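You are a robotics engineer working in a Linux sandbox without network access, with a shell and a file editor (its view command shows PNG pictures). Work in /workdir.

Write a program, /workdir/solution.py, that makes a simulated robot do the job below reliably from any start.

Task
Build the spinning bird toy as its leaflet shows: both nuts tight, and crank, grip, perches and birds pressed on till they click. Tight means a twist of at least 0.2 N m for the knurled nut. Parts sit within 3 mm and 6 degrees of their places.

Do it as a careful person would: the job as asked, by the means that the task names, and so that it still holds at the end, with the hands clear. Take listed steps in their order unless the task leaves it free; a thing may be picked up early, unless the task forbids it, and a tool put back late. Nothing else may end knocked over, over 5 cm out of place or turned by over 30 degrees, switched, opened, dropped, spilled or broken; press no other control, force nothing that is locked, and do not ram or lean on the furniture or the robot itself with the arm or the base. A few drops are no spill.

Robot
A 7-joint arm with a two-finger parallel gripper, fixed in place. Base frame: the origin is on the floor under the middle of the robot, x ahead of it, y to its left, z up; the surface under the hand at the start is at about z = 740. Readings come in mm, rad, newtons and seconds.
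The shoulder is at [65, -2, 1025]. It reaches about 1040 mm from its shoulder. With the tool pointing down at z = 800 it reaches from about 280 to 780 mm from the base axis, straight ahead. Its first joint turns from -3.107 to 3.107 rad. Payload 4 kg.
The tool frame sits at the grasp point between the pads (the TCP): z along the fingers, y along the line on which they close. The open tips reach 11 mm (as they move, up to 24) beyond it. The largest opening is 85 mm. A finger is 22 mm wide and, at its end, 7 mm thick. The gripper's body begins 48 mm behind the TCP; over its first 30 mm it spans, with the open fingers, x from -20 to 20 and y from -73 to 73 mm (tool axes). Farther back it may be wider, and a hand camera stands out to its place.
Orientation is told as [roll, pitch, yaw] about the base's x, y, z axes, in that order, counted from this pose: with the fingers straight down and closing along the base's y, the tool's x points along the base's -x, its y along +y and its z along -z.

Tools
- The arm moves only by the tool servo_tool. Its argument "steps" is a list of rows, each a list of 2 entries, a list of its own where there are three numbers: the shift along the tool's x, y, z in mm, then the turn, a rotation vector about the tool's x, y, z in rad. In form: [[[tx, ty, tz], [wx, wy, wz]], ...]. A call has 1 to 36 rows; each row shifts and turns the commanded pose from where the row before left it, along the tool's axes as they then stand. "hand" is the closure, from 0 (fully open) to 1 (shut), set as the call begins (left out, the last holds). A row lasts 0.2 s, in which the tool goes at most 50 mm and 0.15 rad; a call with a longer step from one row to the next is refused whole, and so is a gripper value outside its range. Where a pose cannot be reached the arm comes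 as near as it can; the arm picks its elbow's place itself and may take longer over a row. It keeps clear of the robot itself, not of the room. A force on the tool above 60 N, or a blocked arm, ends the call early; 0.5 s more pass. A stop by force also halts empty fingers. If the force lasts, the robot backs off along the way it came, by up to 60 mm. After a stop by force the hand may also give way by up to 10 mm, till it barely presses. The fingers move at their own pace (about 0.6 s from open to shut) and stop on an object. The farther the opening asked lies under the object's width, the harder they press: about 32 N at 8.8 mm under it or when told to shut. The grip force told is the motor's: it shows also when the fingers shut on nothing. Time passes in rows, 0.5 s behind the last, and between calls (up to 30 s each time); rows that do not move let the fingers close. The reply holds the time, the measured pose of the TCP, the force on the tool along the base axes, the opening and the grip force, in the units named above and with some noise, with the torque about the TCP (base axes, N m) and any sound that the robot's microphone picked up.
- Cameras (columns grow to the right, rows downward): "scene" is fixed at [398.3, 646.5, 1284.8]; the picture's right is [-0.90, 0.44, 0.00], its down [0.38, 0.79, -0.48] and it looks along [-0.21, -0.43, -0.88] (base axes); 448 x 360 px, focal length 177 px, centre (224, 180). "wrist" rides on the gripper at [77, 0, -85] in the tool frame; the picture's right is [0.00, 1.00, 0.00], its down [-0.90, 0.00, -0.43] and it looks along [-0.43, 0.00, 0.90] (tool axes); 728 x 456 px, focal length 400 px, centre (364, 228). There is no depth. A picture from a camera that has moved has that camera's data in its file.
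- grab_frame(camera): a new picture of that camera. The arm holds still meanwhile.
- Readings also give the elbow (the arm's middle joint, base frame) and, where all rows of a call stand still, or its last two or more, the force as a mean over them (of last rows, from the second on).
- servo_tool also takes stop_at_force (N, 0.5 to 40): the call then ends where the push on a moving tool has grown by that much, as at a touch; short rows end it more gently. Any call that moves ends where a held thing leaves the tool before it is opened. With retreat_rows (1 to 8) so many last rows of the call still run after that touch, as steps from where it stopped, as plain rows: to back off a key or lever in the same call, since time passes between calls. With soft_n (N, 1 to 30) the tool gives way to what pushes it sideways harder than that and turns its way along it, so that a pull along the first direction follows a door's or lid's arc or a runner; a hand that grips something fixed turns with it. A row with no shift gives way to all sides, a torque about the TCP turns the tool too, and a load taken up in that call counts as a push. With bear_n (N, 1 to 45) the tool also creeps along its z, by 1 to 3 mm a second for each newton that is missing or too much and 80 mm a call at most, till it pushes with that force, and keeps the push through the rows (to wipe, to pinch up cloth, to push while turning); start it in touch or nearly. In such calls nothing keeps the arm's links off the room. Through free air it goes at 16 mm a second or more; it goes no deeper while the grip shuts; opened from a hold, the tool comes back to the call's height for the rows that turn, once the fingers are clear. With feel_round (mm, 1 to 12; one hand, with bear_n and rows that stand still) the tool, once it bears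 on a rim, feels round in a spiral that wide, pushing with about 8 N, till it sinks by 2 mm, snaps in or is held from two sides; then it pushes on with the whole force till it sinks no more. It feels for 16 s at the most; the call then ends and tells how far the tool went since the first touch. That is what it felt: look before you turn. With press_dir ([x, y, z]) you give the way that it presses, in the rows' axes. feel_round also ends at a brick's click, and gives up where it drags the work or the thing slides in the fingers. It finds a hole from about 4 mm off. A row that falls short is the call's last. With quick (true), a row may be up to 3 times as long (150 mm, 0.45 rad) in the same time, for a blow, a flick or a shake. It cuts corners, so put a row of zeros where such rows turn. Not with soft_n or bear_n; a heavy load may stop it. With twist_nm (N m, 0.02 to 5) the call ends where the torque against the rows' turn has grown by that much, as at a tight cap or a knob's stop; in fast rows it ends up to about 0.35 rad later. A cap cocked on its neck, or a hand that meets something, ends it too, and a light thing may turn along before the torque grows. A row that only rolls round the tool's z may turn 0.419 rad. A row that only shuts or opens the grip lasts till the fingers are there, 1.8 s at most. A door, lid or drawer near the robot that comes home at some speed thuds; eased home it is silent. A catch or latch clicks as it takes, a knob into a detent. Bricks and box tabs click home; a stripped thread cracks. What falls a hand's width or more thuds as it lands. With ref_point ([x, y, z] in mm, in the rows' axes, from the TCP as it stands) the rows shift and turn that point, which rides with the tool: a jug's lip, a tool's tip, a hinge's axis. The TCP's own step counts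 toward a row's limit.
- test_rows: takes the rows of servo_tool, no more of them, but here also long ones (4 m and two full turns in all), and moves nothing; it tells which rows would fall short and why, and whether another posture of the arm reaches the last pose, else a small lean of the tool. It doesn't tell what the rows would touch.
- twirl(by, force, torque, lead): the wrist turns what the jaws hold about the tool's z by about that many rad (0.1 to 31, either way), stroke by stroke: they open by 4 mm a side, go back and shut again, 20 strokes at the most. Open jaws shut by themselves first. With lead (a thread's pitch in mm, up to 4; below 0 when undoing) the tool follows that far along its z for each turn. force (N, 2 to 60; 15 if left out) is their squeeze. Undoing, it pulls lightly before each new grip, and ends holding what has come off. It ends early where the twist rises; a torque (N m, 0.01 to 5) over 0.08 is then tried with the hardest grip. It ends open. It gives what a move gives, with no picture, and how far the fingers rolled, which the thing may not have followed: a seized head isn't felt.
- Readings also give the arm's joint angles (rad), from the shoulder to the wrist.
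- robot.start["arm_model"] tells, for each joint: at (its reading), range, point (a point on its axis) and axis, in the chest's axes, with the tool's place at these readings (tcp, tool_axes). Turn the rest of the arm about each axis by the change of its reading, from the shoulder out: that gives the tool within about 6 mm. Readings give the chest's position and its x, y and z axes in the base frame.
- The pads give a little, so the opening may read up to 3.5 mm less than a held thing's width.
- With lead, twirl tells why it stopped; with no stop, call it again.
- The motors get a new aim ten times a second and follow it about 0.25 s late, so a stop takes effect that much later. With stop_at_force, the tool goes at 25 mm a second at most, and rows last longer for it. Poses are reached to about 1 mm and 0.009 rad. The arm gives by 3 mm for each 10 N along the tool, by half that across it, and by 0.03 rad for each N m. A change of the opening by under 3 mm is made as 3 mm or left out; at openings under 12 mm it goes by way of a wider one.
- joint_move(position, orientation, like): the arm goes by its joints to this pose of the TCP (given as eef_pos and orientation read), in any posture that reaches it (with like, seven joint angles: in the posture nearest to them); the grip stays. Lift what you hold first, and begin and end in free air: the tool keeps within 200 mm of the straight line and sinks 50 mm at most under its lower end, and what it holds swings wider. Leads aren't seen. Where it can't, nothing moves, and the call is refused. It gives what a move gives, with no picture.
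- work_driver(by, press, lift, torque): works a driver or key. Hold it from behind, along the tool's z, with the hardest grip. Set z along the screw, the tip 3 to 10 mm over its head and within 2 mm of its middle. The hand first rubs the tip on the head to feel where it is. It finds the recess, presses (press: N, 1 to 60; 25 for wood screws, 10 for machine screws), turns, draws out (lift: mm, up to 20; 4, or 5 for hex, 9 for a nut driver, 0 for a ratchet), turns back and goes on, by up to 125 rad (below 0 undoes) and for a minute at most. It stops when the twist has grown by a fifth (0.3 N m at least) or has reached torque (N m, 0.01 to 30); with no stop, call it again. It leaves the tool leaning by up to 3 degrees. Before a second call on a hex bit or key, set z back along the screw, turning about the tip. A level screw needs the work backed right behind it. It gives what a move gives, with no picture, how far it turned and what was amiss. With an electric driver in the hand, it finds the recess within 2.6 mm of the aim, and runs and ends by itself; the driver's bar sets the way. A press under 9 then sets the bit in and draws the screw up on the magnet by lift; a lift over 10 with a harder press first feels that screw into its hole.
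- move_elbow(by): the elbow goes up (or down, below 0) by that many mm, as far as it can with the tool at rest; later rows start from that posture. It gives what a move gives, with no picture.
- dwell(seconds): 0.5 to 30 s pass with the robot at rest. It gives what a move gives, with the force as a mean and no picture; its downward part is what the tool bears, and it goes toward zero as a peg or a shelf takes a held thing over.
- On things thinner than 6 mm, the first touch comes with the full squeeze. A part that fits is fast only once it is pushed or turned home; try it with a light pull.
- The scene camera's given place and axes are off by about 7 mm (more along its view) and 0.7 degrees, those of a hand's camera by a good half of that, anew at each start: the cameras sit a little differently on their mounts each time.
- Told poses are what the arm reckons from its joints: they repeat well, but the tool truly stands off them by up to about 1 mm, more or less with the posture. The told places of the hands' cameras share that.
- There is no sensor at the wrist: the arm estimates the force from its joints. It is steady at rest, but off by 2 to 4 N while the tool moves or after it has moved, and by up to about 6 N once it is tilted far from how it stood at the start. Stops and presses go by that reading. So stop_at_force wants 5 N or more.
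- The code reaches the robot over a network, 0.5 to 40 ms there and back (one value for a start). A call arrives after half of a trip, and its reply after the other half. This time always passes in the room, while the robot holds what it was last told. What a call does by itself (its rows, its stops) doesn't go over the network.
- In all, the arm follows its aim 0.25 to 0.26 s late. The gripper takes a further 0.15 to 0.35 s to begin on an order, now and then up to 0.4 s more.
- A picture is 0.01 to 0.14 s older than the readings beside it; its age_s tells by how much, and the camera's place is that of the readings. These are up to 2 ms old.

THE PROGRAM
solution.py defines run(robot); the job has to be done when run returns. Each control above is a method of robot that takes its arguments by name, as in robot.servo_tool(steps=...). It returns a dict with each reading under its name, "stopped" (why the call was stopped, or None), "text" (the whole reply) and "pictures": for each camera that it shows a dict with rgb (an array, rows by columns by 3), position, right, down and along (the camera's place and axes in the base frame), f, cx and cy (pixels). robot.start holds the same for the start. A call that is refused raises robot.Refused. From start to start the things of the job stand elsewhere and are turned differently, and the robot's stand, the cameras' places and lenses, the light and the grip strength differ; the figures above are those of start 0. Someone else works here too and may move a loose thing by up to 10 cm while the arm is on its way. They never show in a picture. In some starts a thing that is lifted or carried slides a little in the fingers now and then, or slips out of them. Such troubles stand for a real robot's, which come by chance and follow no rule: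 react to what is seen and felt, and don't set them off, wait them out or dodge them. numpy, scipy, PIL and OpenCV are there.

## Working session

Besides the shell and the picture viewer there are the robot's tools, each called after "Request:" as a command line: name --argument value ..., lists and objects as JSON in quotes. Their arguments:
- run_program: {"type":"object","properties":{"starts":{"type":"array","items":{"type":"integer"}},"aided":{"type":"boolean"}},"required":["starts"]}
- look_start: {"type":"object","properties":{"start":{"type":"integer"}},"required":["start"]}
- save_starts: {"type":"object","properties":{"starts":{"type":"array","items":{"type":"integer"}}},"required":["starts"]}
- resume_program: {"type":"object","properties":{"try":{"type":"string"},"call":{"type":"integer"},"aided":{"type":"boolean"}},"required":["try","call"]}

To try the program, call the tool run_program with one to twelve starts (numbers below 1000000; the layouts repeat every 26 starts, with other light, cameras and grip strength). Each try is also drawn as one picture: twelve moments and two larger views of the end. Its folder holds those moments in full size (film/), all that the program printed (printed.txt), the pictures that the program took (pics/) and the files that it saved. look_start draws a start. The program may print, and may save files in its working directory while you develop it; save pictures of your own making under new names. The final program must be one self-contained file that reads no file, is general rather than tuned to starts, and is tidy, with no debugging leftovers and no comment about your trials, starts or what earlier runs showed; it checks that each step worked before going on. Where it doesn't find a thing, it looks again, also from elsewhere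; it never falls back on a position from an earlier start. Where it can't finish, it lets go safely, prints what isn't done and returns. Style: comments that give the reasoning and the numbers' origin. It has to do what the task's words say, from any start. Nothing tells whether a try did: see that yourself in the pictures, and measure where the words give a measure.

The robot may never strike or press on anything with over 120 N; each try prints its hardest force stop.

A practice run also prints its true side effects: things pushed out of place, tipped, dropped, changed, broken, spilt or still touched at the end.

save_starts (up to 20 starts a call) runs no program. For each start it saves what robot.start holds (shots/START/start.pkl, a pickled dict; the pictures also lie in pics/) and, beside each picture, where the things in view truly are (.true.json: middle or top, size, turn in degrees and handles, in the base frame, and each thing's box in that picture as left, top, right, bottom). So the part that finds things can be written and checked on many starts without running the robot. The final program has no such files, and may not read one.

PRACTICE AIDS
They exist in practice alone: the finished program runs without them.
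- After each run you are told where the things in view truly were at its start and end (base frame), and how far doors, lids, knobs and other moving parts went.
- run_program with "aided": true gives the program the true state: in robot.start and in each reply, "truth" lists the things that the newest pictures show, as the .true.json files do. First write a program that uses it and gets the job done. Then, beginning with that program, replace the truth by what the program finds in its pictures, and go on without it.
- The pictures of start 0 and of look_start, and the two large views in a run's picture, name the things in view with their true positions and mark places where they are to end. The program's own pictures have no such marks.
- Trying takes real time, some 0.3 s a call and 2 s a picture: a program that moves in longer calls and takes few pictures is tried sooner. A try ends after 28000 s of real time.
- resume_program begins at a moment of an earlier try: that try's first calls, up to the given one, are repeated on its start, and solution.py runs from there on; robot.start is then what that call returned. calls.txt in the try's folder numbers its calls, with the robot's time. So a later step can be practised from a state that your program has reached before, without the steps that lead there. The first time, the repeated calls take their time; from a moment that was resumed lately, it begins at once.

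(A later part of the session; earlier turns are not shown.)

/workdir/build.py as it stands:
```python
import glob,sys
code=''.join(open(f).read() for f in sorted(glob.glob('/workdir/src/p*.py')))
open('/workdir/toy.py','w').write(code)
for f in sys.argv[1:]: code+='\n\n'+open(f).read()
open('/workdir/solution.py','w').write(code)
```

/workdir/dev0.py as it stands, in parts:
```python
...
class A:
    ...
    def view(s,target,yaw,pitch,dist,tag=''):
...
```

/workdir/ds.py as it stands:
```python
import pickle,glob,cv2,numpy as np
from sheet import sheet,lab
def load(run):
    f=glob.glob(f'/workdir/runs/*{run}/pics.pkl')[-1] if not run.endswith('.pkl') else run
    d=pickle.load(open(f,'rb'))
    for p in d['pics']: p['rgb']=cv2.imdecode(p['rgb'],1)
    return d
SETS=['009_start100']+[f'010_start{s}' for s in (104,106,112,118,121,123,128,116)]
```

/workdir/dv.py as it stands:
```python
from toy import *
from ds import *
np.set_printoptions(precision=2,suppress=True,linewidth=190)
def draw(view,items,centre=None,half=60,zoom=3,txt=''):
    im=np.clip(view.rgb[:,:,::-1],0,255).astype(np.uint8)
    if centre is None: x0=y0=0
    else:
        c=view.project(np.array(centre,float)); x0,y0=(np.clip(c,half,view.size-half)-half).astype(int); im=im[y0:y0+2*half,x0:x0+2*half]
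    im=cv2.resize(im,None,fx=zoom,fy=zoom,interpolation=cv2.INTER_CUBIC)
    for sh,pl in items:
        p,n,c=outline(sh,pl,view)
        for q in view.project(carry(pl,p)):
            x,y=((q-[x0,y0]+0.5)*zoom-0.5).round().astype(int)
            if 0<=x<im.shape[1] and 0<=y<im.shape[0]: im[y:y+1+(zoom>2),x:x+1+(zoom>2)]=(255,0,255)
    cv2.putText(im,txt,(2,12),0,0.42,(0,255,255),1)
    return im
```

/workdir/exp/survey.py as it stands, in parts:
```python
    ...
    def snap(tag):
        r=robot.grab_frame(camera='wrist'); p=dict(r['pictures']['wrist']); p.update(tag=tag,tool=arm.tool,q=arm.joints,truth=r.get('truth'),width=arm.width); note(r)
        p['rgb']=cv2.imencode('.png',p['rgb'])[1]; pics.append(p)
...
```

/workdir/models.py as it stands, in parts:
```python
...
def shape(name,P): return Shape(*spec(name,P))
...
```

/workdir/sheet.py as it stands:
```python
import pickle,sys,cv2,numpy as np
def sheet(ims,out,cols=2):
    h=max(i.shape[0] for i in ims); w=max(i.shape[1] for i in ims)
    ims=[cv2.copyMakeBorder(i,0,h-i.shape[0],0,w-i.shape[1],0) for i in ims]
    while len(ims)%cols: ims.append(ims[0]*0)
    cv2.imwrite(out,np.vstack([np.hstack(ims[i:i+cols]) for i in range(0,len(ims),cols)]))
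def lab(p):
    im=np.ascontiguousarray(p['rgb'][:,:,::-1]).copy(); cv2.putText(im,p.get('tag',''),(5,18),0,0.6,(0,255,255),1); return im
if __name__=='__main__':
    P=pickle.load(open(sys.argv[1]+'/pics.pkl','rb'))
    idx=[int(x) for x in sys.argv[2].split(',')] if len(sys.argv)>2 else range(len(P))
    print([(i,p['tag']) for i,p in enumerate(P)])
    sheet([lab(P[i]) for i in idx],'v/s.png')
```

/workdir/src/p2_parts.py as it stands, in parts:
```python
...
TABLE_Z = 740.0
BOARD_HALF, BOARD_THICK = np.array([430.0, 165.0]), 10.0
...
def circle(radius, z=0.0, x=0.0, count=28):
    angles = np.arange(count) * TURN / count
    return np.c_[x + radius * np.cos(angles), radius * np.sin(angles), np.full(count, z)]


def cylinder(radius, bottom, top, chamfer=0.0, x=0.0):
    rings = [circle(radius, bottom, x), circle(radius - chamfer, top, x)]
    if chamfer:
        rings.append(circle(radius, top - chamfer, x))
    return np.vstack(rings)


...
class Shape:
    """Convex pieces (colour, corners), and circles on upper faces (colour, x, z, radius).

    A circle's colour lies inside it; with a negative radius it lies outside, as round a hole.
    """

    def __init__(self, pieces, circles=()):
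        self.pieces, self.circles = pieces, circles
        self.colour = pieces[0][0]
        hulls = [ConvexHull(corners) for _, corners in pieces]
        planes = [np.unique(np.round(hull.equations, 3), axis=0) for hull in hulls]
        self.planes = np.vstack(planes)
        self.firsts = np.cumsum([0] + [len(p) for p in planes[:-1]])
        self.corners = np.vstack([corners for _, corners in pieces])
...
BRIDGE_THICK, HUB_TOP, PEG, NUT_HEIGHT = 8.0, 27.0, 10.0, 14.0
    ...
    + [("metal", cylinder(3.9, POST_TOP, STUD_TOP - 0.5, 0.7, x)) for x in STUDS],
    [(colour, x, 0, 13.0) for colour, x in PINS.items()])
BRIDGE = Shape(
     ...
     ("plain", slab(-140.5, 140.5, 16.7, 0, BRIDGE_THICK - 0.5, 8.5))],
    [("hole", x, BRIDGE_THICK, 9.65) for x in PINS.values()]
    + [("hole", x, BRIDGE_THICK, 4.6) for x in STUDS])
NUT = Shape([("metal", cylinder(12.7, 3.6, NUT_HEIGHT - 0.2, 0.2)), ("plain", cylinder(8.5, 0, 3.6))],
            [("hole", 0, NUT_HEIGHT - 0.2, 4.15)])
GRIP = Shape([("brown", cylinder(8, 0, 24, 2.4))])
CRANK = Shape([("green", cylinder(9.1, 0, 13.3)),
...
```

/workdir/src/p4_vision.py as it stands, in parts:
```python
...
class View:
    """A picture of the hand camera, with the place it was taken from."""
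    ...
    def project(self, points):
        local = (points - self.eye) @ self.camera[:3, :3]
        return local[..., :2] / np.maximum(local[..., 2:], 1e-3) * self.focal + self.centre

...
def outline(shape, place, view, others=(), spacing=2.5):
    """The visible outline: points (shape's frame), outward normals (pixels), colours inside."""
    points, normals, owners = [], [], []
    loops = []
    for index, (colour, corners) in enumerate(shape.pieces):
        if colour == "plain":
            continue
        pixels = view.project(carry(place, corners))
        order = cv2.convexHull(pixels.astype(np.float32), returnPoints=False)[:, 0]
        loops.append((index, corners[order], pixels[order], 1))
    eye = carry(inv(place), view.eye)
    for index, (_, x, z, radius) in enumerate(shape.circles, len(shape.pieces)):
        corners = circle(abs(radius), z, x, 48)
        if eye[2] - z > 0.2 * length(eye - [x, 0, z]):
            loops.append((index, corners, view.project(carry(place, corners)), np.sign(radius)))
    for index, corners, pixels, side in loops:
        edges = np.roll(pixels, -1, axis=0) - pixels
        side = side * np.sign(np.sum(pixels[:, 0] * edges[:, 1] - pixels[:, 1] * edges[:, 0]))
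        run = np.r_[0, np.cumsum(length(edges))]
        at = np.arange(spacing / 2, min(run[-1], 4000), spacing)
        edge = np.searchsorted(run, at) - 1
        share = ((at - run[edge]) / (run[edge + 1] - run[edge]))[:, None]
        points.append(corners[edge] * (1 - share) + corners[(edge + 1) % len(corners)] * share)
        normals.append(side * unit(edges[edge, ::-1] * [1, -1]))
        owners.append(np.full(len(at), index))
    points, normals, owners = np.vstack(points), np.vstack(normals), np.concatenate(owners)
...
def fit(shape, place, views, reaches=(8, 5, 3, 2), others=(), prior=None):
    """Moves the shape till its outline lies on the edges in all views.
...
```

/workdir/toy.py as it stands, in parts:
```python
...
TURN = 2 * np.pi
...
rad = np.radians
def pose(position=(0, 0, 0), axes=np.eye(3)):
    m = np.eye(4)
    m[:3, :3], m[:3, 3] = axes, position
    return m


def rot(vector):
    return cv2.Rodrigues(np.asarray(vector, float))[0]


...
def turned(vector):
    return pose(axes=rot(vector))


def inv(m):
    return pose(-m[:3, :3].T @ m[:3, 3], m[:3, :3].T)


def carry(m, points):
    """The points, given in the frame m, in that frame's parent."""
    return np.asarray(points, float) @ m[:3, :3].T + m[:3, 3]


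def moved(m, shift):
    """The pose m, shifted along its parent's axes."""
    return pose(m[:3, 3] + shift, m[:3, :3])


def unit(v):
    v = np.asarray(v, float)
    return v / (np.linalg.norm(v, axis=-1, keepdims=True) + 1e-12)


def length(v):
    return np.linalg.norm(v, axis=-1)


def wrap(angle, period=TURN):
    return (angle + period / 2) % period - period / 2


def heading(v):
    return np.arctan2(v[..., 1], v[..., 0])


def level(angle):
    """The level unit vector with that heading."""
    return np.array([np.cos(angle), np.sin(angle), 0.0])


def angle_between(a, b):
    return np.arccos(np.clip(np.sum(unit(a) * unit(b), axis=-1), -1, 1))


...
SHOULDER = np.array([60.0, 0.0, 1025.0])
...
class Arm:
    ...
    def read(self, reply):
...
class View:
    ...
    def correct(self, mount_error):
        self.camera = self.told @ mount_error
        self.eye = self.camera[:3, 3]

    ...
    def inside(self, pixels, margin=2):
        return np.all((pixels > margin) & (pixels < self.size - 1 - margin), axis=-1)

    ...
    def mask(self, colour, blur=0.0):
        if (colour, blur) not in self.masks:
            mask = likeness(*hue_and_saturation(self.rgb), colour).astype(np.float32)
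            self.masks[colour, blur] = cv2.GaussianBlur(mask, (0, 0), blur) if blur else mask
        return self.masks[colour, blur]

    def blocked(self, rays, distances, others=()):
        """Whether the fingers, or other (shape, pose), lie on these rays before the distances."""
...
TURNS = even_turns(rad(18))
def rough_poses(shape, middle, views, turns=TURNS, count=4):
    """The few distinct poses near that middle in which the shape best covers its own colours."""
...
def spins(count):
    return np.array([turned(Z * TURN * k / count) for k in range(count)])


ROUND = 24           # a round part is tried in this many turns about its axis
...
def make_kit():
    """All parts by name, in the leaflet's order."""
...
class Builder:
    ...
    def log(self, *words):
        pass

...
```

View /workdir/v/s.png

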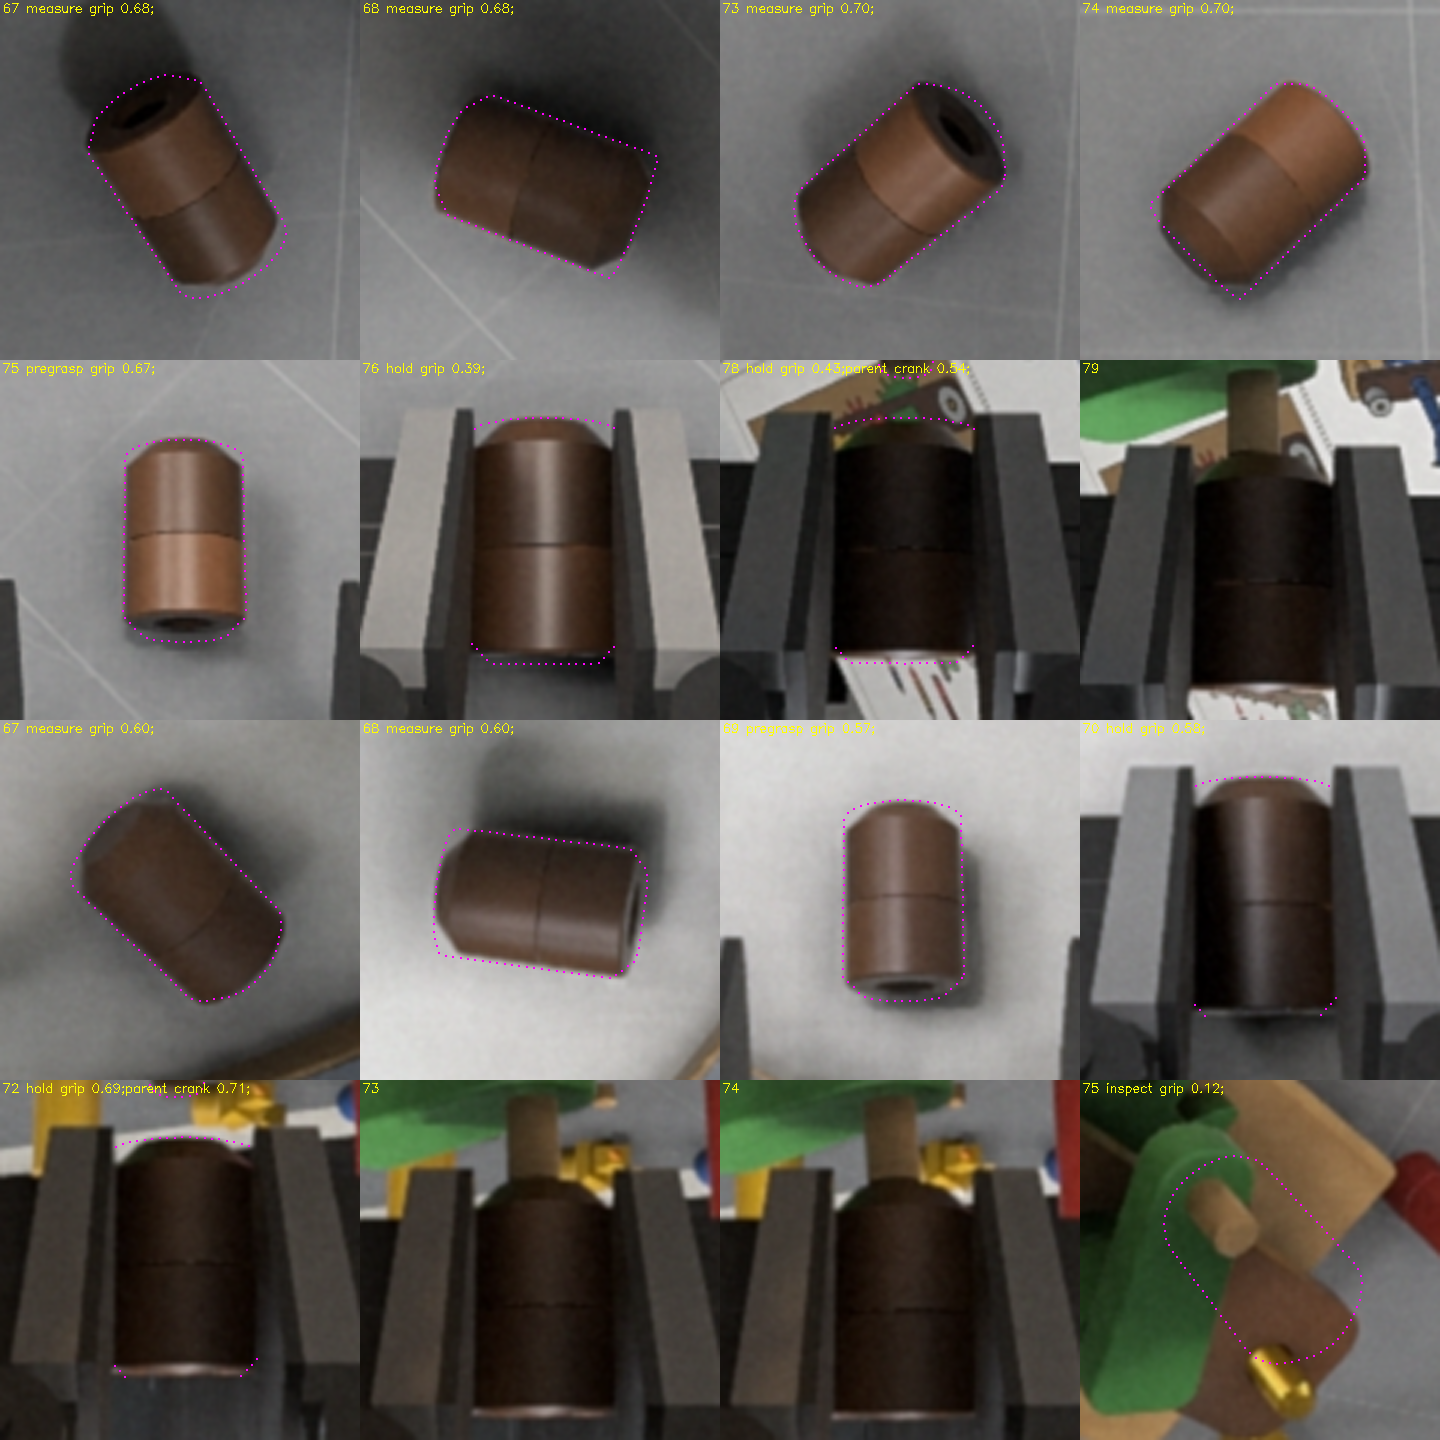

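```bash
cd /workdir
cat exp/survey.py | head -60; python3 - <<'EOF'
from ds import *
d=load('010_start118'); print([(i,p['tag']) for i,p in enumerate(d['pics'])][:24])
ims=[cv2.resize(p['rgb'][:,:,::-1],None,fx=.62,fy=.62,interpolation=cv2.INTER_AREA) for p in d['pics'] if p['tag'] in('ring','survey')]
sheet(ims[:20],'v/s.png',4)
EOF
```

```text
import pickle,time
def truth_cloud(t):
    s=np.array(t['size']); g=np.array(np.meshgrid(*[np.linspace(-a/2,a/2,int(a/12)+2) for a in s])).reshape(3,-1).T
    if t['tilt']>10: g=np.array(np.meshgrid(*[np.linspace(-a,a,5) for a in (s.max()/2,s.max()/2,(t['foot_top_z'][1]-t['foot_top_z'][0])/2)])).reshape(3,-1).T
    if 'leaflet' in t['name']: g=g[g[:,2]<(g[:,1]+96)*1.43-132+15]
    return carry(pose(t['centre'],rot(Z*rad(t['yaw']))),g)
def run(robot):
    np.set_printoptions(precision=2,suppress=True,linewidth=170)
    arm=Arm(robot); room=Room(); pics=[]; T={}; t0=time.time()
    def note(r):
        for t in r.get('truth') or []:
            if 'shorts' in t['name'] or 'size' not in t: continue
            k=t['name']+(str(t['centre']) if 'nut' in t['name'] else ''); T[k]=t
            if 'board' in k: room.board=pose([*t['centre'][:2],750],rot(Z*rad(t['yaw'])))
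            else: room.clouds[k]=truth_cloud(t)
    note(robot.start)
    def snap(tag):
        r=robot.grab_frame(camera='wrist'); p=dict(r['pictures']['wrist']); p.update(tag=tag,tool=arm.tool,q=arm.joints,truth=r.get('truth'),width=arm.width); note(r)
        p['rgb']=cv2.imencode('.png',p['rgb'])[1]; pics.append(p)
    def travel(goal):
        for w in ways(room,arm.aim,goal,arm.width,room.obstacles(),joint=arm.joints[6]):
            if arm.reaches(w):
                if not arm.follow(w,rest=1): print('SHORT',arm.reply['text'])
                return True
        return False
    def look(target,dist,tag,want=None,cone=0.3,spin=None):
        tools,back=viewpoints(np.array(target,float),dist)
        cost=np.array([3*strain(t)**2+(1e3 if strain(t)>0.9 else 0)+apart(t,arm.aim)[0]/300+abs(last_joint(t)-arm.joints[6])*0.3 for t in tools])
        cost+=want(back,tools)
        pts=room.obstacles(); n=0
        for i in np.argsort(cost):
            if cost[i]>500 or n>6: break
            if min(room.clearance(tools[i],OPEN,pts))<12: continue
            n+=1
            if travel(tools[i]): snap(tag); return back[i]
        print('no view',tag)
    azs=rad([70,35,0,-35]) if heading(arm.tool[:3,3])>0.3 else rad([-35,0,35,70])
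    for i,az in enumerate(azs):
        g=pose(SHOULDER+level(az)*450+Z*65,tool_axes(np.cross(level(az),Z)*rad(40),az+np.pi))
        if i==0:
            e=Rotation.from_matrix(g[:3,:3]@DOWN).as_euler('xyz')
            arm.call('joint_move',position=g[:3,3].tolist(),orientation=e.tolist(),like=[az,-0.1,0,1.7,0,0.8,0]); arm.follow([g])
        elif not travel(g): print('no ring',az)
        snap('ring')
    print('ring',arm.reply['time'],arm.joints)
    B=room.board
    us=np.arange(-440,441,110.)
    if length(carry(B,[440,0,0])-arm.tool[:3,3])<length(carry(B,[-440,0,0])-arm.tool[:3,3]): us=us[::-1]
    for u in us:
        look(carry(B,[u,30,0]),340,'survey',lambda b,t:4*angle_between(b,Z)+2*np.abs(t[:,:3,1]@B[:3,0]))
    print('survey',arm.reply['time'],arm.joints)
    def several(c,dist,tag,n,tilt=0.4):
        seen=[]
        for k in range(n):
            b=look(c,dist,tag,lambda b,t:4*abs(angle_between(b,Z)-tilt)+sum(6*np.maximum(0.7-angle_between(b,s),0) for s in seen))
            if b is not None: seen.append(b)
    seen=[]
    c=np.array(T['toy base']['centre'])-[0,0,7]
    for j7,tilt in ((0,0.1),(-1.6,0.5),(-2.4,0.7),(0,0.8),(1.6,0.5),(2.4,0.7)):
        look(c,210,'base',lambda b,t:4*abs(angle_between(b,Z)-tilt)+3*abs(np.array([last_joint(x) for x in t])-j7))
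[(0, 'ring'), (1, 'ring'), (2, 'ring'), (3, 'ring'), (4, 'survey'), (5, 'survey'), (6, 'survey'), (7, 'survey'), (8, 'survey'), (9, 'survey'), (10, 'survey'), (11, 'survey'), (12, 'survey'), (13, 'base'), (14, 'base'), (15, 'base'), (16, 'base'), (17, 'base'), (18, 'base'), (19, 'crank grip'), (20, 'crank grip'), (21, 'crank grip'), (22, 'gear bridge'), (23, 'gear bridge')]
```

View /workdir/v/s.png

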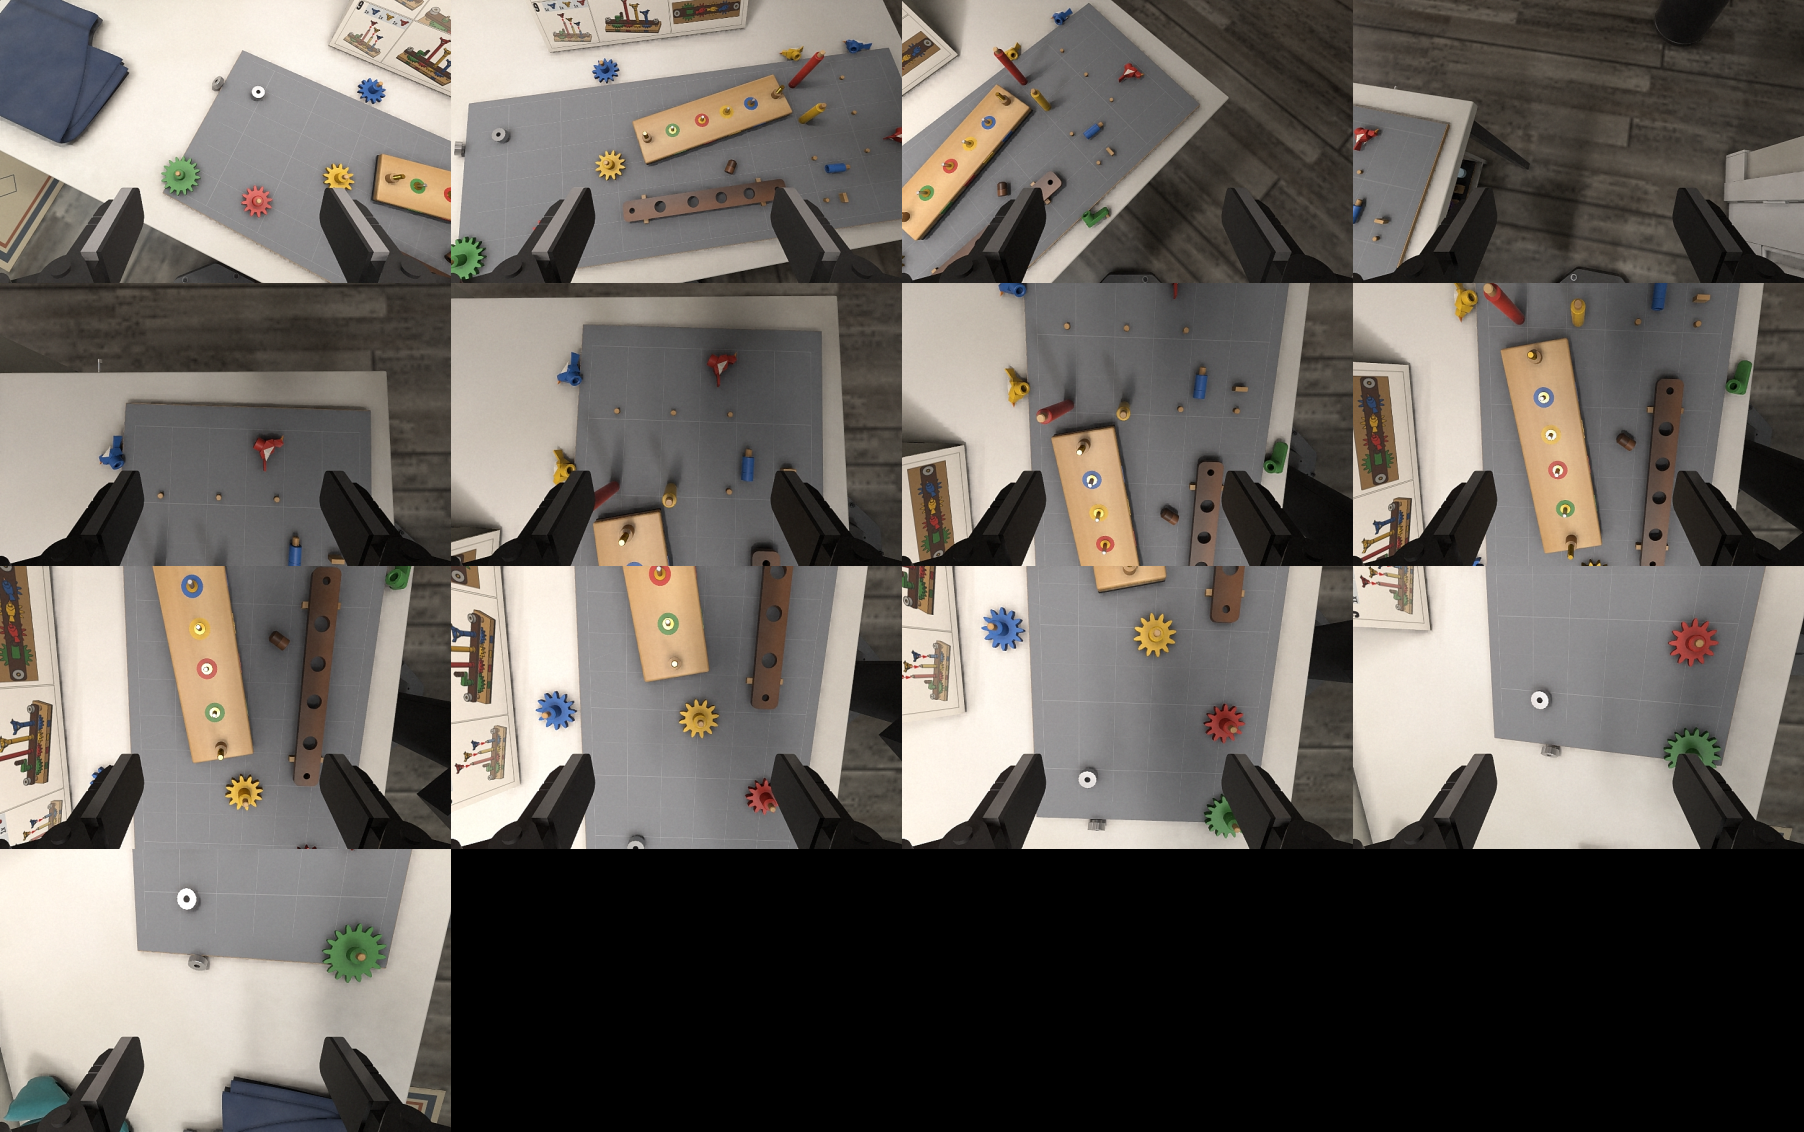

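```bash
cd /workdir && python3 - <<'EOF'
import pickle,glob,numpy as np
np.set_printoptions(precision=2,suppress=True,linewidth=170)
for s in sorted(glob.glob('shots/*/start.pkl'),key=lambda f:int(f.split('/')[1]))[:31:2]:
    d=pickle.load(open(s,'rb')); print(s.split('/')[1],np.array(d['eef_pos']),np.array(d['orientation']),np.array(d['joint angles']),np.array(d['chest position']))
from ds import *
d=load('010_start118'); print(d.keys()); 
T={t['name']:t for p in d['pics'] for t in p['truth'] or []}
print(T['bird toy leaflet']); print(T['grey work board']); print(list(T))
c=pickle.load(open('cal.pkl','rb')); print(type(c),list(c)[:3] if isinstance(c,dict) else len(c)); print(c[list(c)[0]])
c=pickle.load(open('inst.pkl','rb')); print(type(c),len(c), (list(c.items())[0] if isinstance(c,dict) else c[0]))
EOF
cat sheet.py; nproc
```

```text
0 [ 215.2  406.2 1004.1] [0. 0. 0.] [ 1.17  0.34 -0.04  1.58  0.02  1.22  1.92] [   0.1    0.1 1024.7]
2 [ 464.5   55.  1089.6] [0. 0. 0.] [-0.68  0.57 -1.42  1.42  0.56  1.61  2.46] [   0.2   -0.1 1024.7]
4 [ 459.8   -3.7 1077.6] [0. 0. 0.] [ 2.22 -0.79  1.35  1.54  0.78  1.75  2.35] [  -0.    -0.  1024.9]
6 [ 395.3  184.3 1000.8] [0. 0. 0.] [-0.04  0.3  -0.69  1.74  0.2   1.18  2.43] [  -0.     0.1 1024.9]
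8 [ 406.1  174.4 1095.3] [0. 0. 0.] [-0.11  0.25 -0.75  1.48  0.17  1.48  2.5 ] [   0.    -0.1 1024.9]
10 [ 541.4   45.1 1012.8] [0. 0. 0.] [-0.43  0.61 -0.93  1.37  0.48  1.4   2.65] [   0.1    0.1 1024.9]
12 [ 489.9  -75.2 1044.9] [0. 0. 0.] [ 0.2   0.33  0.53  1.5  -0.17  1.36 -2.8 ] [   0.    -0.  1024.7]
14 [ 463.3  248.2 1014.3] [ 0.  0. -0.] [ 0.24  0.47 -0.49  1.41  0.22  1.32  2.4 ] [   0.    -0.1 1024.7]
16 [ 448.9 -186.9 1068.3] [0. 0. 0.] [ 0.07  0.33  0.74  1.46 -0.22  1.44 -2.47] [  -0.    -0.1 1024.7]
18 [ 483.1  248.2 1010. ] [-0.  0.  0.] [ 0.26  0.5  -0.45  1.36  0.22  1.32  2.43] [   0.     0.  1024.8]
20 [ 454.5   67.7 1079.3] [0. 0. 0.] [-0.59  0.41 -1.13  1.48  0.37  1.48  2.61] [  -0.1    0.  1024.8]
22 [ 388.1 -280.9 1057.6] [-0.    0.    0.01] [-0.59  0.29  0.17  1.47 -0.05  1.38 -2.38] [  -0.     0.  1024.7]
24 [ 487.5  -76.5 1033.6] [0. 0. 0.] [ 0.31  0.35  0.7   1.54 -0.23  1.33 -2.73] [   0.1   -0.1 1024.7]
26 [ 440.7  131.5 1041.6] [ 0.  0. -0.] [-0.41  0.43 -1.08  1.57  0.38  1.37  2.43] [   0.    -0.  1024.9]
28 [ 419.1 -189.1 1079.6] [0. 0. 0.] [-0.04  0.24  0.59  1.5  -0.13  1.44 -2.51] [  -0.1    0.1 1025. ]
30 [ 488.2  238.4 1068.6] [0. 0. 0.] [ 0.22  0.48 -0.49  1.21  0.22  1.5   2.46] [   0.    -0.  1024.9]
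dict_keys(['pics', 'truth'])
{'name': 'bird toy leaflet', 'centre': [746.0, 576.0, 873.0], 'size': [420.0, 193.0, 265.0], 'yaw': -47.0, 'tilt': 0, 'foot_top_z': [740.0, 1005.0]}
{'name': 'grey work board', 'centre': [527.0, 288.0, 751.0], 'size': [860.0, 330.0, 23.0], 'yaw': -47.0, 'tilt': 0, 'foot_top_z': [740.0, 763.0]}
['toy base', 'green gear', 'red gear', 'yellow gear', 'blue gear', 'gear bridge', 'knurled nut', 'green crank', 'crank grip', 'red perch', 'red bird', 'yellow perch', 'yellow bird', 'blue perch', 'blue bird', 'grey work board', 'bird toy leaflet', 'folded blue shorts', 'folded grey shorts']
<class 'dict'> ['009_start100', '010_start104', '010_start106']
(array([[ 1.  ,  0.  , -0.  , -0.5 ],
       [-0.  ,  1.  , -0.  ,  1.14],
       [ 0.  ,  0.  ,  1.  , -0.  ],
       [ 0.  ,  0.  ,  0.  ,  1.  ]]), array([[  -0.92,    0.38,    0.02,  576.27],
       [  -0.38,   -0.92,   -0.  , -143.95],
       [   0.02,   -0.01,    1.  ,  768.65],
       [   0.  ,    0.  ,    0.  ,    1.  ]]))
<class 'list'> 143 {'set': '009_start100', 'name': 'toy base', 'idx': [13, 14, 15, 16, 17, 18], 'pose': array([[  -0.92,    0.38,    0.02,  576.27],
       [  -0.38,   -0.92,   -0.  , -143.95],
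       [   0.02,   -0.01,    1.  ,  768.65],
       [   0.  ,    0.  ,    0.  ,    1.  ]]), 'q': np.float64(0.8607656414488746), 'truth': {'name': 'toy base', 'centre': [577.0, -144.0, 776.0], 'size': [286.0, 84.0, 56.0], 'yaw': -158.0, 'tilt': 1, 'foot_top_z': [745.0, 807.0]}}
import pickle,sys,cv2,numpy as np
def sheet(ims,out,cols=2):
    h=max(i.shape[0] for i in ims); w=max(i.shape[1] for i in ims)
    ims=[cv2.copyMakeBorder(i,0,h-i.shape[0],0,w-i.shape[1],0) for i in ims]
    while len(ims)%cols: ims.append(ims[0]*0)
    cv2.imwrite(out,np.vstack([np.hstack(ims[i:i+cols]) for i in range(0,len(ims),cols)]))
def lab(p):
    im=np.ascontiguousarray(p['rgb'][:,:,::-1]).copy(); cv2.putText(im,p.get('tag',''),(5,18),0,0.6,(0,255,255),1); return im
if __name__=='__main__':
    P=pickle.load(open(sys.argv[1]+'/pics.pkl','rb'))
    idx=[int(x) for x in sys.argv[2].split(',')] if len(sys.argv)>2 else range(len(P))
    print([(i,p['tag']) for i,p in enumerate(P)])
    sheet([lab(P[i]) for i in idx],'v/s.png')
2
```

```bash
cd /workdir && python3 - <<'EOF'
s=open('src/p2_parts.py').read()
s=s.replace('''    """Convex pieces (colour, corners), and circles on upper faces (colour, x, z, radius).

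    A circle's colour lies inside it; with a negative radius it lies outside, as round a hole.
    """
''','''    """Convex pieces (colour, corners), and circles on level faces (colour, x, z, radius, facing)."""
''')
s=s.replace("[(colour, x, 0, 13.0) for","[(colour, x, 0, 13.0, 1) for").replace("BRIDGE_THICK, 9.65)","BRIDGE_THICK, 9.65, 1)").replace("BRIDGE_THICK, 4.6)","BRIDGE_THICK, 4.6, 1)")
s=s.replace('''[("hole", 0, NUT_HEIGHT - 0.2, 4.15)])''','''[("hole", 0, NUT_HEIGHT - 0.2, 4.15, 1), ("hole", 0, 0, 4.15, -1), ("metal", 0, 0, 8.5, -1)])''')
s=s.replace('''GRIP = Shape([("brown", cylinder(8, 0, 24, 2.4))])''','''GRIP = Shape([("brown", cylinder(8, 0, 24, 2.8))], [("hole", 0, 0, 3.4, -1)])''')
open('src/p2_parts.py','w').write(s)
s=open('src/p4_vision.py').read()
s=s.replace("loops.append((index, corners[order], pixels[order], 1))","loops.append((index, corners[order], pixels[order]))")
s=s.replace('''    for index, (_, x, z, radius) in enumerate(shape.circles, len(shape.pieces)):
        corners = circle(abs(radius), z, x, 48)
        if eye[2] - z > 0.2 * length(eye - [x, 0, z]):
            loops.append((index, corners, view.project(carry(place, corners)), np.sign(radius)))
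    for index, corners, pixels, side in loops:
        edges = np.roll(pixels, -1, axis=0) - pixels
        side = side * np.sign(''','''    for index, (_, x, z, radius, facing) in enumerate(shape.circles, len(shape.pieces)):
        corners = circle(radius, z, x, 48)
        if facing * (eye[2] - z) > 0.2 * length(eye - [x, 0, z]):
            loops.append((index, corners, view.project(carry(place, corners))))
    for index, corners, pixels in loops:
        edges = np.roll(pixels, -1, axis=0) - pixels
        side = np.sign(''')
open('src/p4_vision.py','w').write(s)
EOF
python3 build.py && cat > t6.py <<'EOF'
from dv import *
I=pickle.load(open('inst.pkl','rb')); C=pickle.load(open('cal.pkl','rb'))
cases=[]
for st in SETS:
    d=load(st)
    for i in I:
        if i['set']==st and 'grip' in i['name']:
            cases.append((st,[View(d['pics'][k],d['pics'][k]['width'],C[st][0]) for k in i['idx']],i['pose']))
for st in (104,118,128,116):
    d=load(f'015_start{st}'); G=[(k,p) for k,p in enumerate(d['pics']) if p['tag'].startswith('measure grip')]
    for a in range(0,len(G),2): cases.append((st,[View(p,p['width'],p['m']) for k,p in G[a:a+2]],G[a][1]['fits'][0][1]))
flip=pose([0,0,24])@turned(X*np.pi)
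def G(ch,h,r=8,top=24,ax=None):
    return Shape([("brown",np.vstack([circle(r,0),circle(r,top-(ax or ch)),circle(r-ch,top)]))],[("hole",0,0,h,-1)] if h else [])
best=[]
for st,V,pl in cases:
    row=[]
    for g in (G(2.8,0),G(2.8,3.4)):
        f=[fit(g,p,V) for p in (pl,pl@flip)]; row+=[f[0][1],f[1][1]]
    best.append(max(f,key=lambda x:x[1])[0])
    print(st,len(V),np.array(row),[round(np.degrees(angle_between(v.eye-best[-1][:3,3],-best[-1][:3,2]))) for v in V])
for a in [(2.4,3.4),(2.8,3.4),(3.2,3.4),(2.8,3.0),(2.8,3.8),(2.8,4.2),(2.8,3.4,7.8),(2.8,3.4,8.2),(2.8,3.4,8,23.6),(2.8,3.4,8,24.4),(2.8,3.4,8,24,2.3),(2.8,3.4,8,24,3.4)]:
    g=G(*a); print(a,np.mean([fit(g,p,V,(4,3,2))[1] for (st,V,_),p in zip(cases,best)]).round(3))
EOF
python3 t6.py
```

```text
009_start100 3 [0.63 0.86 0.61 0.86] [114, 84, 81]
010_start104 3 [0.56 0.72 0.53 0.7 ] [71, 112, 87]
010_start106 3 [0.55 0.83 0.55 0.81] [73, 112, 94]
010_start112 3 [0.85 0.7  0.85 0.63] [80, 120, 111]
010_start118 3 [0.83 0.63 0.81 0.63] [68, 109, 106]
010_start121 3 [0.86 0.6  0.86 0.61] [118, 86, 84]
010_start123 3 [0.87 0.63 0.83 0.63] [74, 103, 93]
010_start128 3 [0.65 0.85 0.65 0.83] [108, 84, 72]
010_start116 3 [0.65 0.56 0.65 0.54] [93, 85, 115]
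104 2 [0.65 0.87 0.65 0.84] [68, 101]
104 2 [0.7  0.86 0.7  0.8 ] [71, 112]
118 2 [0.84 0.64 0.84 0.64] [99, 98]
128 2 [0.57 0.79 0.61 0.79] [116, 83]
116 2 [0.79 0.58 0.79 0.58] [92, 83]
(2.4, 3.4) 0.769
(2.8, 3.4) 0.805
(3.2, 3.4) 0.828
(2.8, 3.0) 0.803
(2.8, 3.8) 0.81
(2.8, 4.2) 0.81
(2.8, 3.4, 7.8) 0.807
(2.8, 3.4, 8.2) 0.731
(2.8, 3.4, 8, 23.6) 0.813
(2.8, 3.4, 8, 24.4) 0.762
(2.8, 3.4, 8, 24, 2.3) 0.78
(2.8, 3.4, 8, 24, 3.4) 0.812
```

```bash
cd /workdir && sed -i 's/^GRIP = Shape.*/GRIP = Shape([("brown", cylinder(7.9, 0, 23.8, 3.2))])/' src/p2_parts.py && cat > src/p7_find.py <<'EOF'


# ----------------------------------------------------------------------------------------------
# Finding things: pictures are laid onto planes, and there they agree only on what lies in them
# ----------------------------------------------------------------------------------------------

class Chart:
    """A grid of square cells in the x-y plane of a frame."""

    def __init__(self, frame, low, high, cell):
        self.corner, self.cell = frame @ pose([*low, 0]), cell
        self.size = tuple(int((b - a) / cell) + 1 for a, b in zip(low, high))

    def lay(self, view, image, up=0.0):
        seen = inv(view.camera) @ self.corner @ pose(Z * up)
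        lens = np.array([[view.focal, 0, view.centre[0]], [0, view.focal, view.centre[1]], [0, 0, 1]])
        return cv2.warpPerspective(image, lens @ (seen[:3, [0, 1, 3]] * [self.cell, self.cell, 1]),
                                   self.size, flags=cv2.INTER_LINEAR | cv2.WARP_INVERSE_MAP)

    def mean(self, layers, up=0.0, least=1):
        """The mean of the layers in each cell that at least so many of them show, else 0."""
        total, count = np.moveaxis(sum(self.lay(view, image, up) for view, image in layers), -1, 0)
        return np.where(count > least - 0.5, total / np.maximum(count, 0.5), 0)

    def points(self, rows, columns, up=0.0):
        return carry(self.corner, np.stack(np.broadcast_arrays(columns * self.cell, rows * self.cell, up), -1))


def layers_of(views, image_of, hidden=()):
    """For each view an image and where it counts: not on the fingers, nor on the hidden points."""
    layers = []
    for view in views:
        counts = np.ones(view.rgb.shape[:2], np.float32)
        for corners in [carry(view.tool, piece) for _, piece in view.fingers.pieces] + list(hidden):
            if np.all((corners - view.eye) @ view.camera[:3, 2] > 5):
                hull = cv2.convexHull(view.project(corners).astype(np.int32))
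                cv2.fillConvexPoly(counts, hull, 0)
        counts = cv2.erode(counts, np.ones((9, 9)))
        layers.append((view, np.dstack([image_of(view) * counts, counts]).astype(np.float32)))
    return layers


def brightness(view):
    return np.log(view.rgb.mean(axis=2) + 10)


def contrast(view, fine=1.5, coarse=9.0):
    """Brightness against the near surroundings, so that soft shadows drop out."""
    light = brightness(view)
    return np.clip(cv2.GaussianBlur(light, (0, 0), fine) - cv2.GaussianBlur(light, (0, 0), coarse), -0.1, 0.1)


def roundness(view):
    """High where edges of all directions lie close together, as on a nut; low on a straight edge."""
    light = brightness(view).astype(np.float32)
    slopes = np.dstack([cv2.Sobel(light, -1, 1, 0), cv2.Sobel(light, -1, 0, 1)])
    strength = length(slopes)[..., None]
    x, y = np.moveaxis(slopes * strength / (strength ** 2 + 0.25 ** 2), -1, 0)
    xx, xy, yy = (cv2.GaussianBlur(product, (0, 0), 7) for product in (x * x, x * y, y * y))
    return (xx + yy) / 2 - np.hypot((xx - yy) / 2, xy)


def find_rectangle(chart, image, half, rim, yaws):
    """The pose of the rectangle that is brightest just inside its edge, against just outside."""
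    reach = int((length(half) + rim) / chart.cell) + 1
    y, x = np.mgrid[-reach:reach + 1, -reach:reach + 1] * chart.cell
    found = []
    for yaw in yaws:
        cos, sin = np.cos(yaw), np.sin(yaw)
        out = np.maximum(np.abs(x * cos + y * sin) - half[0], np.abs(y * cos - x * sin) - half[1])
        kernel = (np.clip(-out / chart.cell, -1, 1) * (np.abs(out) < rim)).astype(np.float32)
        scores = cv2.filter2D(image, -1, kernel / np.abs(kernel).sum(), borderType=cv2.BORDER_CONSTANT)
        _, score, _, (column, row) = cv2.minMaxLoc(scores)
        found.append((score, pose(chart.points(row, column), chart.corner[:3, :3] @ rot(Z * yaw))))
    return max(found, key=lambda item: item[0])[::-1]


def find_board(views, near=None):
    """The dark board on the light table, with y pointing away from the robot; and a score."""
    layers = layers_of(views, contrast)
    if near is None:
        chart = Chart(pose(Z * (TABLE_Z + BOARD_THICK)), (-200, -1000), (1200, 1000), 5.0)
        near, _ = find_rectangle(chart, -chart.mean(layers), BOARD_HALF, 12, rad(np.arange(0, 180, 1.5)))
    chart = Chart(near, -BOARD_HALF - 40, BOARD_HALF + 40, 1.5)
    board, score = find_rectangle(chart, -chart.mean(layers), BOARD_HALF, 6, rad(np.arange(-1.5, 1.6, 0.25)))
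    return board @ turned(Z * np.pi * (board[:3, 1] @ (board[:3, 3] - SHOULDER) < 0)), score


# The leaflet stands beyond the board and leans back; its face is 420 x 325 mm, at 55 degrees.
LEAFLET_HALF, LEAFLET_LONG, LEAFLET_SLOPE = 210.0, 325.0, rad(55)


def find_leaflet(views, board):
    """Corners of the leaflet's face: the plane on which all views show the same print."""
    layers = layers_of(views, lambda view: contrast(view, 2.0, 6.0))
    found = []
    for across in np.arange(195, 360, 5):
        for yaw in rad(np.arange(-14, 15, 2)):
            frame = board @ pose([0, across, -BOARD_THICK], rot(Z * yaw) @ rot(X * LEAFLET_SLOPE))
            chart = Chart(frame, (-480, 12), (480, 140), 4.0)
            laid = np.array([chart.lay(view, image) for view, image in layers])
            values, count = laid[..., 0], laid[..., 1].sum(axis=0)
            agree = (values.sum(axis=0) ** 2 - (values ** 2).sum(axis=0)) / np.maximum(count, 1)
            sums = np.convolve(agree.sum(axis=0) - 0.01, np.ones(int(2 * LEAFLET_HALF / chart.cell)), "same")
            found.append((sums.max(), frame @ pose(X * (np.argmax(sums) * chart.cell - 480))))
    score, frame = max(found, key=lambda item: item[0])
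    return frame, score


def leaflet_cloud(frame):
    """Points on its face, which is taken 25 mm wider each side as the print ends before the paper."""
    half = LEAFLET_HALF + 25
    return carry(frame, np.mgrid[-half:half + 1:10, 0:LEAFLET_LONG + 10:10, 0:1].reshape(3, -1).T)


def find_plank(part, views, chart, top, hidden=()):
    """Poses to try for base or bridge: the rectangle of its colour, either way round."""
    layers = layers_of(views, lambda view: view.mask(part.shape.colour), hidden)
    corners = part.shape.pieces[0][1]
    place, _ = find_rectangle(chart, chart.mean(layers, top), corners[:, :2].max(axis=0), 14,
                              rad(np.arange(0, 180, 2)))
    return list(moved(place, Z * (top - corners[:, 2].max())) @ spins(2))


def coloured_points(colour, views, chart, heights, hidden=()):
    """The points of space that show this colour in nearly all of the views that see them."""
    layers = layers_of(views, lambda view: view.mask(colour), hidden)
    return np.vstack([chart.points(*np.nonzero(chart.mean(layers, up, 2) > 0.68), up) for up in heights])


def round_points(views, chart, hidden):
    """The middles of small round things of any colour, the most marked first."""
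    image = chart.mean(layers_of(views, roundness, hidden), 4.0, 2).astype(np.float32)
    image = cv2.GaussianBlur(image, (0, 0), 4 / chart.cell)
    span = int(24 / chart.cell) | 1
    rows, columns = np.nonzero((image == cv2.dilate(image, np.ones((span, span)))) & (image > 0.015))
    order = np.argsort(-image[rows, columns])
    return chart.points(rows[order], columns[order], 4.0)


def heaps(points, radius, least=8):
    """The middles of the heaps of about that radius among the points, the biggest first."""
    middles, free = [], np.ones(len(points), bool)
    crowds = cKDTree(points).query_ball_point(points, radius / 2, return_length=True)
    while free.any():
        seed = np.argmax(crowds * free)
        middle = points[seed]
        for _ in range(5):
            near = free & (length(points - middle) < radius)
            middle = points[near].mean(axis=0)
        middles += [(near.sum(), middle)] * int(near.sum() >= least)
        free &= ~near
        free[seed] = False
    return [middle for _, middle in sorted(middles, key=lambda item: -item[0])]


UPRIGHT_TURNS = TURNS[TURNS[:, 2, 2] > 0.85]


def guesses(part, middle, views):
    """Poses to start a fit from, for a part that lies round that middle in any attitude."""
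    shape = part.shape
    if part.kind == "nut":
        tilts = [level(a) * tilt for tilt in (0.75, 1.5) for a in np.arange(8) * TURN / 8]
        return [pose(middle, rot(tilt)) @ pose(-shape.middle) for tilt in [0 * Z, X * np.pi] + tilts]
    if part.kind == "gear":    # the colours' cover tells little about the teeth's phase
        found = rough_poses(shape, middle, views, UPRIGHT_TURNS, 2) + rough_poses(shape, middle, views, count=2)
        return [place @ turned(Z * TURN / part.symmetry * k / 3) for place in found for k in range(3)]
    return rough_poses(shape, middle, views)


def best_fit(part, places, views, others):
    """The best of the fits from these poses; a cylinder is also tried end for end."""
    fits = sorted((fit(part.shape, place, views, (8, 5), others) for place in places), key=lambda f: -f[1])
    places = [place for place, _ in fits[:3]]
    if part.symmetry == ROUND:
        middle = pose(part.shape.middle)
        places = places[:2] + [place @ middle @ turned(X * np.pi) @ inv(middle) for place in places[:2]]
    return max((fit(part.shape, place, views, (6, 4, 3, 2), others) for place in places), key=lambda f: f[1])


def views_of(middle, views, count=3):
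    """The nearest few views that show the point well."""
    shown = [view for view in views if view.inside(view.project(middle), 15)
             and not view.blocked(unit(middle - view.eye)[None], length(middle - view.eye)[None])[0]]
    return sorted(shown, key=lambda view: length(view.eye - middle))[:count]
EOF
python3 build.py && cat > t7.py <<'EOF'
from dv import *
import time
C=pickle.load(open('cal.pkl','rb')); kit=make_kit()
for st in SETS:
    d=load(st); T={t['name']:t for p in d['pics'] for t in p['truth'] or []}
    R=[View(p,p['width']) for p in d['pics'] if p['tag']=='ring']; S=[View(p,p['width']) for p in d['pics'] if p['tag']=='survey']
    t=time.time(); B,sc=find_board(R); t1=time.time()-t
    tb=T['grey work board']; e=lambda B,tb:(B[:2,3]-tb['centre'][:2],round(np.degrees(wrap(heading(B[:3,0])-rad(tb['yaw']),np.pi)),1))
    t=time.time(); L,ls=find_leaflet(R+S,B); t2=time.time()-t; tl=T['bird toy leaflet']
    loc=carry(inv(pose(tl['centre'],rot(Z*rad(tl['yaw'])))),L[:3,3])
    ch=Chart(B,(-560,-280),(560,320),3.0); out=[]
    for n,top in (('base',20.8),('bridge',15)):
        g=find_plank(kit[n],S,ch,top); V=views_of(g[0][:3,3],S); f=[fit(kit[n].shape,p,V) for p in g]; pl=max(f,key=lambda x:x[1])[0]; tt=T['toy base' if n=='base' else 'gear bridge']
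        out+=[np.round([x[1] for x in f],2),pl[:2,3]-tt['centre'][:2],round(np.degrees(wrap(heading(pl[:3,0])-rad(tt['yaw']))))]
    for v in R+S: v.correct(C[st][0])
    B2,sc2=find_board(S,B)
    print(st[-3:],f'{sc:.3f} {sc2:.3f}',*e(B,tb),*e(B2,tb),f'| leaf {ls:.1f}',loc[:2],e(L,tl)[1],f'{t1:.1f}s {t2:.1f}s |',*out)
EOF
python3 t7.py
```

```text
100 0.053 0.059 [-1.5 -2. ] -0.0 [ 0.5 -3. ] -0.0 | leaf 19.0 [  11.89 -108.31] 1.0 1.3s 1.5s | [0.59 0.85] [1.04 0.74] 0 [0.88 0.74] [1.68 0.65] 0
104 0.049 0.057 [-1.94 -0.77] -0.0 [ 0.18 -0.06] -0.0 | leaf 24.5 [  11.49 -108.85] -0.0 1.2s 1.5s | [0.48 0.67] [ 0.57 -0.58] 0 [0.65 0.54] [-0.97 -0.68] 0
106 0.026 0.057 [-0.36 -2.59] -0.8 [ 0.72 -0.83] -0.0 | leaf 12.2 [  12.09 -104.25] -0.8 1.2s 1.6s | [0.49 0.69] [ 3.51 -3.87] 0 [0.42 0.35] [-0.32 -5.3 ] -1
112 0.050 0.063 [-0.9  -5.76] -0.8 [0.24 0.23] -0.3 | leaf 12.6 [   8.37 -105.94] 0.2 1.1s 1.5s | [0.32 0.44] [ 1.18 -1.12] -1 [0.55 0.45] [3.44 1.37] -1
118 0.056 0.064 [ 0.08 -3.82] -0.5 [ 0.2  -0.99] 0.0 | leaf 21.3 [  10.26 -113.65] -0.5 1.2s 1.5s | [0.88 0.6 ] [-2.82 -1.2 ] 0 [0.82 0.67] [-3.23 -1.36] 0
121 0.024 0.058 [6.5 0. ] -0.3 [ 0.99 -2.48] -0.0 | leaf 7.8 [  19.97 -105.7 ] 5.7 1.2s 1.6s | [0.73 0.51] [ 5.6  -5.32] -1 [0.6  0.49] [ 5.58 -3.92] 0
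123 0.055 0.061 [-5.01 -4.79] -0.0 [ 0.22 -0.81] 0.2 | leaf 8.0 [  14.63 -124.86] 1.0 1.1s 1.4s | [0.44 0.62] [ 2.86 -3.77] 0 [0.82 0.66] [ 2.38 -3.12] 0
128 0.047 0.056 [-1.5  2. ] -0.3 [ 0.53 -0.47] -0.5 | leaf 27.2 [   7.59 -110.74] 0.7 1.0s 1.3s | [0.82 0.57] [0.91 0.37] 0 [0.87 0.72] [0.87 1.62] 0
116 0.044 0.052 [-7.5  2.5] 0.2 [ 0.52 -1.47] 0.2 | leaf 8.2 [   2.02 -122.98] 0.2 1.1s 1.4s | [0.67 0.47] [-0.74 -5.88] 0 [0.67 0.59] [-0.68 -6.03] 1
```

```bash
cd /workdir && cat > t8.py <<'EOF'
from dv import *
C=pickle.load(open('cal.pkl','rb')); ims=[]
for st in SETS:
    d=load(st); T={t['name']:t for p in d['pics'] for t in p['truth'] or []}; tl=T['bird toy leaflet']
    V=[View(p,p['width'],C[st][0]) for p in d['pics'] if p['tag'] in('ring','survey','base')]
    layers=layers_of(V,lambda v:contrast(v,2,6)); F=[]
    for y in range(-130,-70,3):
        for sl in range(35,76,3):
            fr=pose([*tl['centre'][:2],740],rot(Z*rad(tl['yaw'])))@pose([0,y,0],rot(X*rad(sl))); ch=Chart(fr,(-240,0),(240,330),3.)
            laid=np.array([ch.lay(v,i) for v,i in layers]); values,count=laid[...,0],laid[...,1].sum(0)
            F.append((((values.sum(0)**2-(values**2).sum(0))/np.maximum(count,1)).sum(),y,sl,fr))
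    F.sort(key=lambda f:-f[0]); print(st,tl['size'],[(round(float(f[0])),f[1],f[2]) for f in F[:3]])
    ch=Chart(F[0][3],(-260,-30),(260,350),1.2)
    ims.append(np.dstack([ch.mean(layers_of(V,lambda v:v.rgb[...,k])) for k in (2,1,0)])[::-1].clip(0,255).astype(np.uint8))
sheet(ims,'v/s.png',3)
EOF
python3 t8.py
```

```text
009_start100 [420.0, 193.0, 265.0] [(82, -97, 62), (81, -97, 59), (81, -100, 59)]
010_start104 [420.0, 193.0, 265.0] [(112, -100, 59), (111, -97, 62), (107, -103, 56)]
010_start106 [420.0, 193.0, 265.0] [(69, -100, 59), (68, -100, 56), (68, -94, 65)]
010_start112 [420.0, 193.0, 265.0] [(100, -100, 59), (99, -103, 56), (95, -97, 62)]
010_start118 [420.0, 193.0, 265.0] [(104, -100, 59), (101, -97, 62), (100, -103, 56)]
010_start121 [420.0, 193.0, 265.0] [(91, -100, 59), (90, -100, 62), (89, -103, 59)]
010_start123 [420.0, 193.0, 265.0] [(96, -100, 59), (93, -97, 62), (92, -100, 62)]
010_start128 [420.0, 193.0, 265.0] [(90, -100, 59), (89, -97, 62), (87, -103, 59)]
010_start116 [420.0, 193.0, 265.0] [(85, -100, 59), (82, -97, 59), (81, -97, 62)]
```

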